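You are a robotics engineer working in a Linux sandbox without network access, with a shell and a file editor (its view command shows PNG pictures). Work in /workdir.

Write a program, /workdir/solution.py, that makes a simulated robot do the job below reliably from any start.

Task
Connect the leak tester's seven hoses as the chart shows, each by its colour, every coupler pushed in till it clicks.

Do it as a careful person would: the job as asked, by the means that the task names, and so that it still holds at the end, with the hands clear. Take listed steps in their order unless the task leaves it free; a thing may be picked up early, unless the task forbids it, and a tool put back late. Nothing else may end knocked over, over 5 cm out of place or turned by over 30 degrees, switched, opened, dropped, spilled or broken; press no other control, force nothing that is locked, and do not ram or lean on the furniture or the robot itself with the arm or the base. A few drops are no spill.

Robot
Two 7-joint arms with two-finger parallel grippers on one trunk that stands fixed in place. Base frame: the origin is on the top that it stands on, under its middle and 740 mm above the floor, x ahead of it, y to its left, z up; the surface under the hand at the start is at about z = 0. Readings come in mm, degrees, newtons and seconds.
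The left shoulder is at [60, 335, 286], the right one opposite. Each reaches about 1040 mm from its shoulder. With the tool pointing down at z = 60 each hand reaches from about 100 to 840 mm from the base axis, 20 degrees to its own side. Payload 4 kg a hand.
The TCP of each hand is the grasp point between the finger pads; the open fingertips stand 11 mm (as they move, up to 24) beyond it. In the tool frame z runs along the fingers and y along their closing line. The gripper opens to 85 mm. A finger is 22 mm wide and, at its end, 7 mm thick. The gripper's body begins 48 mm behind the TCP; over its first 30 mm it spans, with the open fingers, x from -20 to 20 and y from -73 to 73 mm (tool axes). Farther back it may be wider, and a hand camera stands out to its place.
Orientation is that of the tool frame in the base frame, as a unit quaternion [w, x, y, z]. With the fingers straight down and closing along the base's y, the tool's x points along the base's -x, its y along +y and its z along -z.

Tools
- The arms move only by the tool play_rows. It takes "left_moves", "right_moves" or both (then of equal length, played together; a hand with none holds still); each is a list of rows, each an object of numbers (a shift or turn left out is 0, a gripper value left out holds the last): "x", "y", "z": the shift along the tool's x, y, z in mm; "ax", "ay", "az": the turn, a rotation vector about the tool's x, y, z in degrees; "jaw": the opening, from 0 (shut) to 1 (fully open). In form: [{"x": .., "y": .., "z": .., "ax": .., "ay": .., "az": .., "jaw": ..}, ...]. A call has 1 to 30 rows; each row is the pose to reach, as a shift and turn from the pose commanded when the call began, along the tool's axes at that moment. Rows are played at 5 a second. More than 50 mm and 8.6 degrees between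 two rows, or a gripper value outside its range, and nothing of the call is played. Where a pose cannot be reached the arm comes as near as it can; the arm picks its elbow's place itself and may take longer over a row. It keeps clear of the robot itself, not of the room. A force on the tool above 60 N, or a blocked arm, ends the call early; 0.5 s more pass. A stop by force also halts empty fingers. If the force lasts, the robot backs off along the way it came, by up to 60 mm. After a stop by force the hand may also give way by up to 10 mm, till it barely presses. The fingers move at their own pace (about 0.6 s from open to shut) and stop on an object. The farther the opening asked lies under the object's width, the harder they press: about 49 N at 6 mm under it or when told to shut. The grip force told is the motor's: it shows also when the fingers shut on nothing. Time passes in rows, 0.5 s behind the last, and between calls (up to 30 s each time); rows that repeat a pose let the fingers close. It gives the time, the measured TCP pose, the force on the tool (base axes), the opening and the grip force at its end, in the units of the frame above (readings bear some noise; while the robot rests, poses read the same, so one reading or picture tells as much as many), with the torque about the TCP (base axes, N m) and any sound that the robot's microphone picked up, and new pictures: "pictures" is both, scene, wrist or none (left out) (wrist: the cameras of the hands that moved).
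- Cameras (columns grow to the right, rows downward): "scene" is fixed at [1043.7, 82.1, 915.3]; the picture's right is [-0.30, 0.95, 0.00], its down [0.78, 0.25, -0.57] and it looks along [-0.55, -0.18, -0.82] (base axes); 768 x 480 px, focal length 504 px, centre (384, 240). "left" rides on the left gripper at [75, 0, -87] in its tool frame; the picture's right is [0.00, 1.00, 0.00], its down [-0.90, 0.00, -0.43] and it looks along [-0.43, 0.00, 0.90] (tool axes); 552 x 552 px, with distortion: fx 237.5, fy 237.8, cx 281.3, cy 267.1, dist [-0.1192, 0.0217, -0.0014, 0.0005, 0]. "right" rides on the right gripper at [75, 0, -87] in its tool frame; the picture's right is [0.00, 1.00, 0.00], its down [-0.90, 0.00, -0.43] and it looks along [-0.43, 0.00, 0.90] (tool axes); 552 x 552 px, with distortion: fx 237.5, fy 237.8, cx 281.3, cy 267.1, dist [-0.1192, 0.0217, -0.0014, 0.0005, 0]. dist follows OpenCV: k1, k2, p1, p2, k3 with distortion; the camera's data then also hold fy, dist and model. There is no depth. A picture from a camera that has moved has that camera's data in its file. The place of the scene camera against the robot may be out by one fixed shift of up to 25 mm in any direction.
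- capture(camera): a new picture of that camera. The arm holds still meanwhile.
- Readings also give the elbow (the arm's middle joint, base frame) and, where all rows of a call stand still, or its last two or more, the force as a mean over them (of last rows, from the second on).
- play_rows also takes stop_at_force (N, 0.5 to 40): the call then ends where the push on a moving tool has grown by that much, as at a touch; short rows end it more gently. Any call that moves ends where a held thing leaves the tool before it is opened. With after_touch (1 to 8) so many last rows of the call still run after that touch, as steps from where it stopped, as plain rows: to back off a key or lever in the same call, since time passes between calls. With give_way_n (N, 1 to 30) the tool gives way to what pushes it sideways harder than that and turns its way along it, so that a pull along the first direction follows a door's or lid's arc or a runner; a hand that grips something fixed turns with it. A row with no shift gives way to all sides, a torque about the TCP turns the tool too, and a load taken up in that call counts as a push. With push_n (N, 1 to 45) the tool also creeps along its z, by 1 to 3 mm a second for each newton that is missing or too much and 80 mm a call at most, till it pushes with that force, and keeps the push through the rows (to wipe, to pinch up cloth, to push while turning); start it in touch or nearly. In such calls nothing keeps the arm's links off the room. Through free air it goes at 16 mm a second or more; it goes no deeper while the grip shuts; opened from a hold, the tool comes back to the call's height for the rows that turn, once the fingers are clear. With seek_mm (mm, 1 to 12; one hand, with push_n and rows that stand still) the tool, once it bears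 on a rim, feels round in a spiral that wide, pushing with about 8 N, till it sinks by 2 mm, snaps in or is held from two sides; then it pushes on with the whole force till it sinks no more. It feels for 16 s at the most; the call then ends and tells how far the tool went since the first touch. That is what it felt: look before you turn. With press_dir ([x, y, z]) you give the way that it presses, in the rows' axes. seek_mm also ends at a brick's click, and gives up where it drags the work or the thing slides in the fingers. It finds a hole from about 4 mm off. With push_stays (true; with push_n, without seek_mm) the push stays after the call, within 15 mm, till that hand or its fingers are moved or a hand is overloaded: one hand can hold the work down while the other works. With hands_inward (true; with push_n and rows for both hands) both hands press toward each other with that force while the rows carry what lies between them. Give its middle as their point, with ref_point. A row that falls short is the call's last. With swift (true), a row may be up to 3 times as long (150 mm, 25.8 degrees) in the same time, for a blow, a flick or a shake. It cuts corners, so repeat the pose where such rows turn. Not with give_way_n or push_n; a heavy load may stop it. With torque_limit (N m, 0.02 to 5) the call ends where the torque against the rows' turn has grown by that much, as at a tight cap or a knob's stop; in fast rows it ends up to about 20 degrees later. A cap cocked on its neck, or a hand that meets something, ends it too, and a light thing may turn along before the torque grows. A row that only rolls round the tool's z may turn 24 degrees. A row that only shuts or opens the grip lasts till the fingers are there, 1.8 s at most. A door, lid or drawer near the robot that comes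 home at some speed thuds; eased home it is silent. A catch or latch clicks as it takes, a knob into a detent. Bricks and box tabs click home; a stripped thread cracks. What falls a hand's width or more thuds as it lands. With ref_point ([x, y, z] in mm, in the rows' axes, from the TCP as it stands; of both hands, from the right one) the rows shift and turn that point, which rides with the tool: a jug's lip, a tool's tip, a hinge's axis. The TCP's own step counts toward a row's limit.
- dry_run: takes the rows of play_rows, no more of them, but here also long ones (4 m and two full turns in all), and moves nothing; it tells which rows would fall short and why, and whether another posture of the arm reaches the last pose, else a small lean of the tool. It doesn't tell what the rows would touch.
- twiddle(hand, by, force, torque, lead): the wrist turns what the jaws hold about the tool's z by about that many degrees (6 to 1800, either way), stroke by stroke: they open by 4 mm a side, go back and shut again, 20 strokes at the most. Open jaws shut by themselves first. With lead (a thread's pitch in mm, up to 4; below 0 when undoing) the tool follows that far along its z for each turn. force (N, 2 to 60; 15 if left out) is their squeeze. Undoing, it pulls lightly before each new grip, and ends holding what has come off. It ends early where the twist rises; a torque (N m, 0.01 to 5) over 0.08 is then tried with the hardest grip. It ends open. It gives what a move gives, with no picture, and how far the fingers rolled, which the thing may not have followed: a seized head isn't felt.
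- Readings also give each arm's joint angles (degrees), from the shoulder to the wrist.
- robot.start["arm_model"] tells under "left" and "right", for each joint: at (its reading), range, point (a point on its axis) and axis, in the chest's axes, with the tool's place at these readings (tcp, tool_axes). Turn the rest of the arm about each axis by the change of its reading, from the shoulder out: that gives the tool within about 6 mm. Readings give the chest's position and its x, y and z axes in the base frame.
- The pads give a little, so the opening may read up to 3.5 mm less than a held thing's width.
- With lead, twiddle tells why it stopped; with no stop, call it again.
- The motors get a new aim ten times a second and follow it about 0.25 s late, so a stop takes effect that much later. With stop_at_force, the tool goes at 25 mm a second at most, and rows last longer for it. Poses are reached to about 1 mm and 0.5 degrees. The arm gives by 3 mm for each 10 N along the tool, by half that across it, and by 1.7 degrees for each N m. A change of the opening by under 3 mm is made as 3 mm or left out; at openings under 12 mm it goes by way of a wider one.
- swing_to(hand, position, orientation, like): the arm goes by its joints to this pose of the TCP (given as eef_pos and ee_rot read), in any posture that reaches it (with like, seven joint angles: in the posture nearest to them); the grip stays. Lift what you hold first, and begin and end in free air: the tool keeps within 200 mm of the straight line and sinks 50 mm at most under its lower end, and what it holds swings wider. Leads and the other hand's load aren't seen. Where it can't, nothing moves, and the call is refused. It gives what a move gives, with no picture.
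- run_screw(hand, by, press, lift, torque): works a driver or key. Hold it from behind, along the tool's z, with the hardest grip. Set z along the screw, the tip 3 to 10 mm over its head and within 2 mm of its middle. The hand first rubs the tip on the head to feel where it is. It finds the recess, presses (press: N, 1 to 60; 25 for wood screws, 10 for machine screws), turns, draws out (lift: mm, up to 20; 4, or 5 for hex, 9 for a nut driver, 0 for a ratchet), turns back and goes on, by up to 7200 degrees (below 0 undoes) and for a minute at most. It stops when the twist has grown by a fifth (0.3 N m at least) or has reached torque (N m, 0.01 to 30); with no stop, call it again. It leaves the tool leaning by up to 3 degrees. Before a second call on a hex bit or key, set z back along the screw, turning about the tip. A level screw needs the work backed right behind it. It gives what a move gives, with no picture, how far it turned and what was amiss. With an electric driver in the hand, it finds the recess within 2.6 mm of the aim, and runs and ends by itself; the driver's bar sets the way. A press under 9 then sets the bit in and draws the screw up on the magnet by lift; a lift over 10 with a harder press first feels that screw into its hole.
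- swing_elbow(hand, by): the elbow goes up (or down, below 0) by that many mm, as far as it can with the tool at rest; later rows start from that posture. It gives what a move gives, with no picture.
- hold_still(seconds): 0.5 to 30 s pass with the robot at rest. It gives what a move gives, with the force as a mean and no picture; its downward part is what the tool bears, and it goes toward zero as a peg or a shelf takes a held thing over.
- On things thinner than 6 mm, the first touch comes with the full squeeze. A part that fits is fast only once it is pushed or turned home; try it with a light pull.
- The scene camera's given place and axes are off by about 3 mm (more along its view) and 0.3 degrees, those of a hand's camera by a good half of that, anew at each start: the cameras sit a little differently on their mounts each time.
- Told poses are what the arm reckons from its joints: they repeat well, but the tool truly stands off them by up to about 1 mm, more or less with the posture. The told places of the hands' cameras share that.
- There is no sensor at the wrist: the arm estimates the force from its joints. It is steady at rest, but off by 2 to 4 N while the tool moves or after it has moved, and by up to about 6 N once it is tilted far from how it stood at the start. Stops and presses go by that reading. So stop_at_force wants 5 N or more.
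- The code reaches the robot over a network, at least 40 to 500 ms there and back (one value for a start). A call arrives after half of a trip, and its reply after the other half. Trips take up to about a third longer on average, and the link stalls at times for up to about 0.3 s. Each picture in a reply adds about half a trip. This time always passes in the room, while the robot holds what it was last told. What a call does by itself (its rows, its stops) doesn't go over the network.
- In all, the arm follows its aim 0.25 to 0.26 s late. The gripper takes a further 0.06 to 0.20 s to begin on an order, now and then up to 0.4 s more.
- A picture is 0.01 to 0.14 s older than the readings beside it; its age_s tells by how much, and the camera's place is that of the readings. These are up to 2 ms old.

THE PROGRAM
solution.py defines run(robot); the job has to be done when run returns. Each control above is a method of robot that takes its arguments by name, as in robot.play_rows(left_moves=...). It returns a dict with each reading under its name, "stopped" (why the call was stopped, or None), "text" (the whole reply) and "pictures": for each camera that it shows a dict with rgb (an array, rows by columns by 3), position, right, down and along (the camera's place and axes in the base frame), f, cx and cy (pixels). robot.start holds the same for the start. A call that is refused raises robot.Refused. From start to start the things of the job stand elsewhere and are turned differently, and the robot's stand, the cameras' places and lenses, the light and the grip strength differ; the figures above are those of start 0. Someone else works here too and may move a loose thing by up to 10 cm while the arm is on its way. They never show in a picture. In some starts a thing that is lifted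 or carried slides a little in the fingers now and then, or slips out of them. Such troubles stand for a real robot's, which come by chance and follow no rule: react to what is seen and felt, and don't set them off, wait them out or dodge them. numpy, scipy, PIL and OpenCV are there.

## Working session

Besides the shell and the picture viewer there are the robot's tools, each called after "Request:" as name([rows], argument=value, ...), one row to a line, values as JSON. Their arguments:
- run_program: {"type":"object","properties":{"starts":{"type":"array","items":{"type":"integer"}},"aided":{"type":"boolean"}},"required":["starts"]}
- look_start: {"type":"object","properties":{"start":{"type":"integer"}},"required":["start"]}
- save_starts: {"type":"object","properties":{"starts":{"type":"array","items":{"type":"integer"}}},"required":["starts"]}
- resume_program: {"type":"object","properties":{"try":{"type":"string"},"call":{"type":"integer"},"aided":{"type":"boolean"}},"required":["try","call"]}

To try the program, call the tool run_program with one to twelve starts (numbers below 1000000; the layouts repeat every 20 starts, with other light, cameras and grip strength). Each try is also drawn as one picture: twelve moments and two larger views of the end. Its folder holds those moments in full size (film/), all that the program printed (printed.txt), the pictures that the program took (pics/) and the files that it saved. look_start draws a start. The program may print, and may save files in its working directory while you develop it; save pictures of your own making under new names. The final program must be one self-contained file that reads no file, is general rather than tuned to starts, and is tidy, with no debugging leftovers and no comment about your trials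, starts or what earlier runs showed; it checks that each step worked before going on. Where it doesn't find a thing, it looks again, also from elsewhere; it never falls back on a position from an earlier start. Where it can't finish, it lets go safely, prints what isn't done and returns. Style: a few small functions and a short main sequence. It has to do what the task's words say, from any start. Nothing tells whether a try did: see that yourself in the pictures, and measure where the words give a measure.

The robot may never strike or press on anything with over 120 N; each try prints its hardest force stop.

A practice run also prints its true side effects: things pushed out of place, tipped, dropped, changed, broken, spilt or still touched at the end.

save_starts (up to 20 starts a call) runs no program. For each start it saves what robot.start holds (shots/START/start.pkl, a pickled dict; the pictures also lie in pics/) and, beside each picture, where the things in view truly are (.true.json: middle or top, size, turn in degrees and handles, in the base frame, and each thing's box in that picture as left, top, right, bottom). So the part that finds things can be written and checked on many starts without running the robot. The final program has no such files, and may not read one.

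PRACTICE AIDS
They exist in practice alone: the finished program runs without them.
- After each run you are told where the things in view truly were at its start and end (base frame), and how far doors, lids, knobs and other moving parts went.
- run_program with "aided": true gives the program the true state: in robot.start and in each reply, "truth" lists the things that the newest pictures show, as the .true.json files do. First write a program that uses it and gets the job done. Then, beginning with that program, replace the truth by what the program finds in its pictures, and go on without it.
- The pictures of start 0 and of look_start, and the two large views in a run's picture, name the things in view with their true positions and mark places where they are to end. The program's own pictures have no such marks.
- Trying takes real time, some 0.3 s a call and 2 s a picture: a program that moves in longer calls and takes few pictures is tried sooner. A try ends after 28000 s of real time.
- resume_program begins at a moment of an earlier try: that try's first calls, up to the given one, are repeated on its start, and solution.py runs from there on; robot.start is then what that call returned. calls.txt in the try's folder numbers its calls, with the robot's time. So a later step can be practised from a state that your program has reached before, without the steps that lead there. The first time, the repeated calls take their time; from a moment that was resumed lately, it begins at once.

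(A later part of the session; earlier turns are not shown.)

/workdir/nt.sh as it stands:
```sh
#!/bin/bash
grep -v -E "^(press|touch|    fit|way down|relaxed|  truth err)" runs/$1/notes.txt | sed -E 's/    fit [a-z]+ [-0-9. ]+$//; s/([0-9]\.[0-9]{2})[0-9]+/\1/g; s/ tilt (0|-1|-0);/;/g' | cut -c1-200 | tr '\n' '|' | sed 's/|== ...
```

View /workdir/v/a.png

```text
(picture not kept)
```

```bash
cd /workdir; for s in 0 3 11; do ./nt.sh 012_start$s | sed -E 's/TRUE[^|]*//; s/\|grip 0.0 0.0 30.0 0.0[0-9]? aside [-0-9.]+//; s/\[[0-9]+\] port[^|]*/PORT/' | cut -c1-330; echo; done
```

```text
== 13 red 0 0.0|[4] [6] |  found [ 93 742   8] yaw -6; [ 98 696   8] yaw -12; |plan 18 left [inf inf] [ 0. -4.  0.  0.] crowd [0.00]|plan 594 left [4.5 inf] [  0.   6. -10.   0.] crowd [0.0]|[9] hover [-0.5 -0.8] 0 0.86|shut -0.0 15.2|lay down 70.0 657.0 25.0 5.9|the red coupler needs another grip
== 13 red 1 39.6|[24] [26] |  found [ 73 658   8] yaw 29; [ 79 686   8] yaw -15; |plan 18 left [22.9  inf] [0. 4. 0. 0.] crowd [0.81]|plan 594 left [ 6.3 14. ] [ 30.   0. -10.  30.] crowd [0.01]|[29] hover [-13.8 -13.1] -14 0.0|the red coupler is no longer where it was
== 13 red 2 51.6|[33] [35] |  found [ 73 658   8] yaw 28; [ 79 686   8] yaw -15; |plan 18 left [22.6  inf] [0. 4. 0. 0.] crowd [0.80]|plan 594 left [ 6.7 16.3] [ 30.   0. -20.  30.] crowd [0.01]|[38] hover [-13.8 -13.1] -14 0.0|the red coupler is no longer where it was
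== 13 red 3 63.8|[42] [44] |  found [ 73 658   8] yaw 27; [ 79 686   8] yaw -15; |plan 18 left [23.7  inf] [0. 0. 0. 0.] crowd [0.81]|plan 594 left [ 7.3 16.3] [ 30.   0. -20.  30.] crowd [0.01]|[47] hover [-13.8 -13.1] -14 0.0|the red coupler is no longer where it was
== 11 red 0 78.0|[51] [53] |  found [ 73 658   8] yaw 28; [ 79 686   8] yaw -15; |plan 18 left [11.7  inf] [0. 0. 0. 0.] crowd [0.36]|[56] hover [-2.3 -0.5] 0 0.75|grip -3.0 0.0 26.0 1.66 aside -14.0|shut -0.4 15.6|PORT
== 9 yellow 0 117.9|[84] [86] |  found [100 579   8] yaw 24; [ 74 607   8] yaw 42; |plan 18 right [10.2  8.9] [0. 4. 0. 0.] crowd [0.0]|[93] hover [ 1.3 -2. ] 1 0.69|grip -3.0 -2.0 30.0 3.54 aside 27.0|shut -0.2 15.2|PORT
== 12 yellow 0 170.3|[117] [119] |  found [ 22 497  42] yaw 172 tilt -28; [ 65 614  10] yaw 132 tilt -24; |plan 18 left [inf inf] [ 0. -4.  0.  0.] crowd [0.68]|plan 594 right [22.  20.4] [180.   0.  50.   0.] crowd [0.80]|[122] hover [-2.   0.7] 2 0.54|grip 0.0 0.0 30.0 4.0 aside 40.0|something is in the way at the yellow coupl
== 12 yellow 1 188.4|[130] [132] |  found [ 37 497  44] yaw 0 tilt -10; [ 65 613  11] yaw 132 tilt -22; |plan 18 left [inf inf] [ 0. -4.  0.  0.] crowd [0.98]|plan 594 left [12.6 25.4] [210.   0.  20.  45.] crowd [0.09]|[137] hover [11.7  2.2] 13 0.46|grip 3.0 0.0 30.0 0.28 aside -14.0|something is in the way at the yellow coupl
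== 12 yellow 2 212.0|[145] [147] |  found [ 28 496  49] yaw -6 tilt -26; [ 66 614   8] yaw -33; |plan 18 right [39.3 26.9] [ 0.  4. 25.  0.] crowd [0.93]|plan 594 left [4.9 7.9] [  0.   0. -10.  30.] crowd [0.00]|[150] hover [-13.8 -13.1] -14 0.0|the yellow coupler is no longer where it was
== 12 yellow 3 224.8|[154] [156] |  found [ 29 496  49] yaw -6 tilt -22; |[158] [160] |  found TRUE|[162] [164] |  found [ 68 612   9] yaw -16 tilt -28; [ 70 605  19] yaw 131 tilt -28; TRUE|plan 18 right [ inf 26.3] [0. 4. 5. 0.] crowd [0.94]|plan 594 left [18.6 20.3] [  0.   0. -20.   0.] crowd [0.92]|[171] hover [13.4 -8. ] -8
== 7 orange 0 255.9|[175] [177] |  found [117 466   8] yaw 32; [ 91 510   8] yaw 31; |plan 18 right [14.4  1.8] [ 0.  0. 10.  0.] crowd [0.0]|[180] hover [0.8 2. ] 0 0.78|grip -3.0 -2.0 22.0 2.16 aside 27.0|shut -0.3 15.2|PORT
== 10 orange 0 292.8|[204] [206] |  found [ 25 385  44] yaw -3 tilt -12; [ 67 498   8] yaw -36; |plan 18 right [15.4  5.5] [ 0.  4. 35.  0.] crowd [0.0]|[209] hover [ 6.7 -1. ] -1 0.51|grip 0.0 0.0 30.0 3.93 aside 14.0|shut 0.2 15.2|PORT|[220] port [ 2.  -8.9] 0.24 squint -2.62 strength [47.6]
== 6 green 0 339.2|[243] [245] |  found [ 68 357   8] yaw 1; [ 67 408   8] yaw 1; |plan 18 right [13.6  2.7] [ 0.  0. 15.  0.] crowd [0.0]|[248] hover [0.8 0. ] 0 0.7|grip 0.0 0.0 30.0 0.22 aside 14.0|shut -0.2 15.6|PORT
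== 8 green 0 373.8|[272] [274] |  found [ 26 334  45] yaw -1 tilt -12; [ 55 411   8] yaw -22; |plan 18 right [inf 7.2] [ 0. -4. 35.  0.] crowd [0.00]|[277] hover [10.8 -1.5] -2 0.34|grip 0.0 0.0 30.0 3.79 aside -14.0|shut 5.0 0.0|the fingers did not shut on the green coupler alone
== 8 green 1 394.2|[286] [288] |  found [ 27 334  45] yaw -1 tilt -6; [ 52 424   8] yaw -27; |plan 18 left [inf inf] [ 0. -4.  0.  0.] crowd [0.00]|plan 594 right [9.7 5.8] [30.  0. 20. 45.] crowd [0.07]|[291] hover [2. 1.] -4 0.24|the green coupler is no longer where it was
== 8 green 2 407.7|[295] [297] |  found [ 26 334  46] yaw -1 tilt -10; [ 52 424   8] yaw -27; |plan 18 left [inf inf] [ 0. -4.  0.  0.] crowd [0.0]|plan 594 right [9.2 6.4] [30.  0. 10. 45.] crowd [0.25]|[300] hover [-13.8 -13.1] -14 0.0|the green coupler is no longer where it was
== 8 green 3 420.1|[304] [306] |  found [ 26 333  45] yaw -1 tilt -10; [ 52 424   8] yaw -27; |plan 18 left [inf inf] [ 0. -4.  0.  0.] crowd [0.0]|plan 594 right [9.5 5.8] [30.  0. 20. 45.] crowd [0.07]|[309] hover [2.5 1.3] 2 0.23|the green coupler is no longer where it was
== 5 black 0 432.2|[313] [315] |  found [ 65 270   8] yaw -2; [ 64 219   8] yaw -3; |plan 18 right [13.  2.] [ 0.  0. 10.  0.] crowd [0.0]|[318] hover [0.3 0.5] -3 0.73|shut -0.6 15.6|PORT
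== 4 black 0 464.6|[340] [342] |  found [ 27 282  43] yaw 2 tilt -16; [ 51 215   8] yaw 15; |plan 18 right [13.4  3.1] [ 0.  0. 15.  0.] crowd [0.0]|[345] hover [0.7 0.7] 0 0.74|shut -0.0 15.6|PORT
== 3 white 0 498.2|[367] [369] |  found [91 54  8] yaw -12; [103 102   8] yaw -14; |plan 18 right [12.3  1.8] [ 0.  0. 15.  0.] crowd [0.0]|[372] hover [1.3 0.2] 1 0.7|shut -0.1 15.6|PORT|not connected: [13, 12, 8, 1, 0, 2] tries 20 pops 0|

== 13 red 0 0.0|[5] [7] |  found [ 85 638   8] yaw -32; [ 58 594   8] yaw -33; |plan 18 left [4.3 9.8] [ 0.  0. 25.  0.] crowd [0.0]|[12] hover [-1.2  2. ] -1 0.63|shut 0.0 15.6|PORT
== 11 red 0 60.5|[38] [40] |  found [ 59 613   8] yaw 28; [ 21 711  42] yaw 2 tilt -2; |plan 18 left [ 2.6 11.6] [ 0.  0. 25.  0.] crowd [0.0]|[45] hover [-1.2 -0.5] 2 0.45|grip 0.0 -2.0 30.0 0.46 aside -14.0|shut -0.0 15.6|PORT
== 9 yellow 0 114.4|[69] [71] |  found [217 467   8] yaw -8; [224 518   8] yaw -8; |plan 18 left [1.5 inf] [ 0.  0. 10.  0.] crowd [0.0]|[74] hover [ 0.  -0.2] -1 0.57|shut -0.6 15.6|PORT
== 12 yellow 0 149.6|[96] [98] |  found [ 27 489  49] yaw -6 tilt -18; [114 616   8] yaw -58; |plan 18 left [ 3.5 13.9] [ 0.  0. 10.  0.] crowd [0.10]|[101] hover [-0.5  1.5] 0 0.35|grip 0.0 0.0 30.0 3.38 aside 40.0|shut -0.5 15.2|PORT
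== 7 orange 0 186.3|[123] [125] |  found [192 366   8] yaw 6; [187 417   8] yaw 4; |plan 18 left [10. inf] [ 0. -4. 35.  0.] crowd [0.49]|[128] hover [-0.5  0.7] 2 0.58|grip 0.0 -2.0 30.0 2.23 aside 14.0|shut -0.2 3.6|lay down 90.0 451.0 0.0 1.8|the orange coupler needs another grip
== 7 orange 1 213.3|[143] [145] |  found [143 374   8] yaw -28; [169 407   8] yaw -24; |plan 18 left [ 2.1 16. ] [ 0. -4. 10.  0.] crowd [0.0]|[148] hover [-0.2  1. ] 0 0.79|shut -0.7 15.6|PORT
== 10 orange 0 250.4|[173] [175] |  found [146 509   8] yaw -73; [ 20 377  41] yaw -5 tilt -6; |plan 18 left [ 1.5 12.7] [ 0.  0. 10.  0.] crowd [0.0]|[178] hover [0.  1.2] -1 0.81|shut -0.4 15.2|PORT
== 6 green 0 289.6|[202] [204] |  found [ 28 474   8] yaw -43; [  5 475  40] yaw -103 tilt -26; |plan 18 left [inf inf] [ 0. -4.  0.  0.] crowd [0.88]|plan 594 left [inf inf] [-30.  -6. -50.   0.] crowd [0.98]|a green coupler lies out of reach
== 6 green 1 293.4|[206] [208] |  found [ 28 475   8] yaw -44; [  7 473  43] yaw -100 tilt -28; |plan 18 left [inf inf] [ 0. -4.  0.  0.] crowd [0.92]|plan 594 left [inf inf] [-30.  -6. -50.   0.] crowd [0.98]|a green coupler lies out of reach
== 6 green 2 299.1|[210] [212] |  found [ 28 475   8] yaw -43; [  7 473  44] yaw -103 tilt -28; |plan 18 left [inf inf] [ 0. -4.  0.  0.] crowd [0.81]|plan 594 left [inf inf] [-30.  -6. -50.   0.] crowd [0.98]|a green coupler lies out of reach
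== 6 green 3 304.8|[214] [216] |  found [ 28 475   8] yaw -43; [  7 473  43] yaw -102 tilt -28; |plan 18 left [inf inf] [ 0. -4.  0.  0.] crowd [0.88]|plan 594 left [inf inf] [-30.  -6. -50.   0.] crowd [0.98]|a green coupler lies out of reach
== 8 green 0 310.6|[218] [220] |  found [ 28 475   8] yaw -43; [  6 474  42] yaw -102 tilt -28; |plan 18 left [18.3  inf] [ 0. -4. 35.  0.] crowd [0.82]|plan 594 left [4.6 6.6] [ 0.  0. 20. 30.] crowd [0.0]|[223] hover [0.5 1.2] 1 0.53|grip 0.0 0.0 30.0 3.88 aside -14.0|shut 0.4 15.6|PORT|the green coupler has not clicked yet
== 8 green 1 352.0|[250] [252] |  found [ 41 424   8] yaw 22; [ 49 398   8] yaw 26; |plan 18 left [16.8 27.2] [ 0. -4. 10.  0.] crowd [0.80]|plan 594 left [4.1 5.9] [ 0.  0. 20. 30.] crowd [0.0]|[255] hover [-0.  -0.5] 0 0.77|grip 0.0 2.0 26.0 1.14 aside -14.0|shut -0.3 15.6|PORT
== 5 black 0 388.8|[281] [283] |  found [123 275   8] yaw -21; [114 230   8] yaw -23; |plan 18 left [ 1.9 12.6] [ 0.  0. 10.  0.] crowd [0.0]|[286] hover [0.5 0.3] -1 0.75|shut -0.3 15.6|PORT
== 4 black 0 423.5|[310] [312] |  found [ 75 194   8] yaw 25; [ 20 277  39] yaw -0 tilt -10; |plan 18 left [15.7 25.8] [ 0.  0. 35.  0.] crowd [0.82]|[315] hover [ 1.  -0.2] 0 0.58|grip -3.0 2.0 22.0 3.3 aside -27.0|shut -0.1 15.6|PORT
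== 3 white 0 460.5|[340] [342] |  found [100 107   8] yaw 64; [ 61 132   8] yaw 44; |plan 18 left [ 5.2 12.7] [ 0.  0. 10.  0.] crowd [0.00]|[345] hover [-1.2 -1.5] -3 0.67|shut -0.5 16.8|PORT|the white coupler has not clicked yet
== 3 white 1 505.8|[375] [377] |  found [ 96 104   8] yaw 63; [ 26 166  45] yaw -2 tilt -10; |plan 54 left [19.1 26.9] [  0. -20.  10.   0.] crowd [0.98]|[380] hover [2.5 0.5] 0 0.58|grip 0.0 0.0 30.0 4.0 aside -27.0|shut -0.8 15.2|the white coupler has not clicked yet
== 3 white 2 533.5|[398] [400] |  found [ 97 102   8] yaw 64; [ 27 166  46] yaw -3 tilt -10; |plan 54 left [19.8 25.6] [  0. -20.   5.   0.] crowd [0.98]|[403] hover [2.  0.5] 2 0.57|grip 0.0 0.0 30.0 3.99 aside -27.0|shut 0.1 15.6|the white coupler has not clicked yet
== 3 white 3 561.1|[421] [423] |  found [ 99 100   8] yaw 66; [ 22 164  42] yaw -0 tilt 2; |plan 54 left [21.4 27.1] [  0. -10.  40.   0.] crowd [0.98]|[426] hover [4.3 2.3] 2 0.4|grip 0.0 0.0 30.0 4.0 aside -27.0|shut -0.1 16.8
== 1 white 0 587.3|[443] [445] |  found [ 99 100   8] yaw 65; |plan 18 left [ 5.2 11.9] [ 0.  0. 10.  0.] crowd [0.00]|[448] hover [-0.5 -1.5] 0 0.78|shut -0.7 15.2|PORT|the white coupler has not clicked yet|not connected: [6, 1, 0, 2] tries 20 pops 0|

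== 13 red 0 0.0|[4] [6] |  found [109 717   8] yaw 27; [ 85 762   8] yaw 27; |plan 18 left [7.4 inf] [ 0.  0. 25.  0.] crowd [0.00]|[9] hover [0.5 1.7] 2 0.58|shut -0.4 15.6|PORT
== 11 red 0 60.8|[35] [37] |  found [ 49 643   8] yaw 17; [ 25 711  47] yaw 3 tilt -10; |plan 18 left [7.1 inf] [ 0.  4. 25.  0.] crowd [0.0]|[40] hover [1.2 0.3] 0 0.58|grip -3.0 0.0 30.0 0.55 aside 14.0|shut 0.2 15.6|PORT
== 9 yellow 0 108.8|[66] [68] |  found [134 592   8] yaw -10; [125 541   8] yaw -11; |plan 18 left [6.6 inf] [0. 0. 5. 0.] crowd [0.0]|[71] hover [ 1.5 -0.2] 0 0.63|shut -0.3 15.6|PORT
== 12 yellow 0 152.3|[94] [96] |  found [ 25 490  44] yaw -8 tilt -22; [112 592   8] yaw -56; |plan 18 left [8.2 inf] [0. 0. 5. 0.] crowd [0.0]|[99] hover [-2.5 -0.2] 0 0.64|shut -0.1 15.6|PORT
== 7 orange 0 201.6|[124] [126] |  found [149 469   8] yaw 4; [153 417   8] yaw 3; |plan 18 left [15.2  inf] [ 0. -4.  0.  0.] crowd [0.0]|[131] hover [1.5 0.2] 1 0.84|shut -0.3 15.2|PORT
== 10 orange 0 251.4|[155] [157] |  found [ 21 379  39] yaw -4 tilt -16; [107 481   8] yaw -54; |plan 18 left [ 8.  11.1] [ 0. -4.  0.  0.] crowd [0.0]|[160] hover [0. 0.] 0 0.85|shut -0.1 15.6|PORT
== 6 green 0 299.5|[185] [187] |  found [ 94 364   8] yaw -25; [ 72 317   8] yaw -25; |plan 18 right [inf 9.2] [0. 0. 5. 0.] crowd [0.0]|[192] hover [1.5 0.5] 0 0.78|shut -0.5 15.6|PORT
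== 8 green 0 358.2|[216] [218] |  found [ 26 330  48] yaw -1 tilt -4; [ 52 403   8] yaw -20; |plan 18 left [inf inf] [ 0. -4.  0.  0.] crowd [0.0]|plan 594 right [6.5 4.1] [30.  0.  0. 30.] crowd [0.00]|[221] hover [-13.8 -13.1] -14 0.0|the green coupler is no longer where it was
== 8 green 1 373.3|[225] [227] |  found [ 26 330  48] yaw -1 tilt -4; [ 52 402   8] yaw -19; |plan 18 left [inf inf] [ 0. -4.  0.  0.] crowd [0.0]|plan 594 right [8.1 4.9] [30.  0.  0. 30.] crowd [0.03]|[230] hover [5.8 6. ] 4 0.02|the green coupler is no longer where it was
== 8 green 2 386.9|[234] [236] |  found [ 26 330  48] yaw -1 tilt -4; [ 52 402   8] yaw -20; |plan 18 left [inf inf] [ 0. -4.  0.  0.] crowd [0.0]|plan 594 right [8.  4.6] [30.  0.  0. 30.] crowd [0.01]|[239] hover [-13.8 -13.1] -14 0.0|the green coupler is no longer where it was
== 8 green 3 400.7|[243] [245] |  found [ 25 329  45] yaw -3 tilt -10; [ 52 402   8] yaw -21; |plan 18 left [inf inf] [ 0. -4.  0.  0.] crowd [0.0]|plan 594 right [9.2 5.5] [ 0.  6. 10. 30.] crowd [0.0]|[248] hover [-13.8 -13.1] -14 0.0|the green coupler is no longer where it was
== 5 black 0 414.8|[252] [254] |  found [ 80 206   8] yaw -2; [ 79 257   8] yaw -3; |plan 18 right [inf 7.6] [0. 0. 0. 0.] crowd [0.0]|[257] hover [0.5 0. ] 1 0.74|grip 0.0 0.0 30.0 0.11 aside -14.0|shut 0.0 15.2|PORT
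== 4 black 0 460.6|[282] [284] |  found [ 26 278  44] yaw 2 tilt -18; [ 69 193   8] yaw 29; |plan 18 right [inf 8.8] [ 0. -4.  5.  0.] crowd [0.0]|[287] hover [-0.5 -0.2] 0 0.78|shut -0.3 15.2|PORT
== 3 white 0 506.2|[311] [313] |  found [62 61  8] yaw -31; [ 88 105   8] yaw -31; |plan 18 right [inf 8.7] [ 0.  0. 10.  0.] crowd [0.0]|[316] hover [1.2 0.2] -1 0.68|shut -0.1 15.6|PORT
== 1 white 0 556.3|[345] [347] |  found [67 73  8] yaw 29; [ 25 169  46] yaw 0 tilt -4; |plan 18 right [inf 8.6] [ 0.  4. 10.  0.] crowd [0.00]|[350] hover [-0.3 -0.8] 0 0.71|shut 0.3 15.6|PORT
== 0 blue 0 606.8|[375] [377] |  found [121  -1   8] yaw 9; [151 122   8] yaw -33; |plan 18 right [inf 8.3] [0. 0. 5. 0.] crowd [0.0]|[380] hover [-0.2 -0.5] 0 0.74|shut -0.1 15.2|PORT
== 2 blue 0 657.6|[406] [408] |  found [122 117   8] yaw -52; [26 -1 46] yaw -1 tilt -8; |plan 18 right [inf 9.4] [0. 0. 5. 0.] crowd [0.0]|[411] hover [1. 1.] -1 0.74|shut 0.3 15.2|PORT
== 8 green 4 714.0|[440] [442] |  found [ 26 330  48] yaw -1 tilt -2; [ 51 402   8] yaw -20; |plan 18 left [inf inf] [ 0. -4.  0.  0.] crowd [0.0]|plan 594 right [8.3 5.7] [30.  0.  0. 30.] crowd [0.00]|[445] hover [5.1 4.7] 7 0.05|the green coupler is no longer where it was
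== 8 green 5 732.4|[449] [451] |  found [ 25 329  45] yaw -1 tilt -4; [ 52 402   8] yaw -20; |plan 18 left [inf inf] [ 0. -4.  0.  0.] crowd [0.0]|plan 594 right [9.2 7.3] [  0.   0. -10.  45.] crowd [0.0]|[454] hover [-13.8 -13.1] -14 0.0|the green coupler is no longer where it was
== 8 green 6 748.4|[458] [460] |  found [ 24 329  45] yaw -1 tilt -4; [ 51 402   8] yaw -19; |plan 18 left [inf inf] [ 0. -4.  0.  0.] crowd [0.0]|plan 594 right [7.7 5.8] [  0.   0. -10.  45.] crowd [0.0]|[463] hover [-13.8 -13.1] -14 0.0|the green coupler is no longer where it was|not connected: [8] tries 20 pops 0|
```

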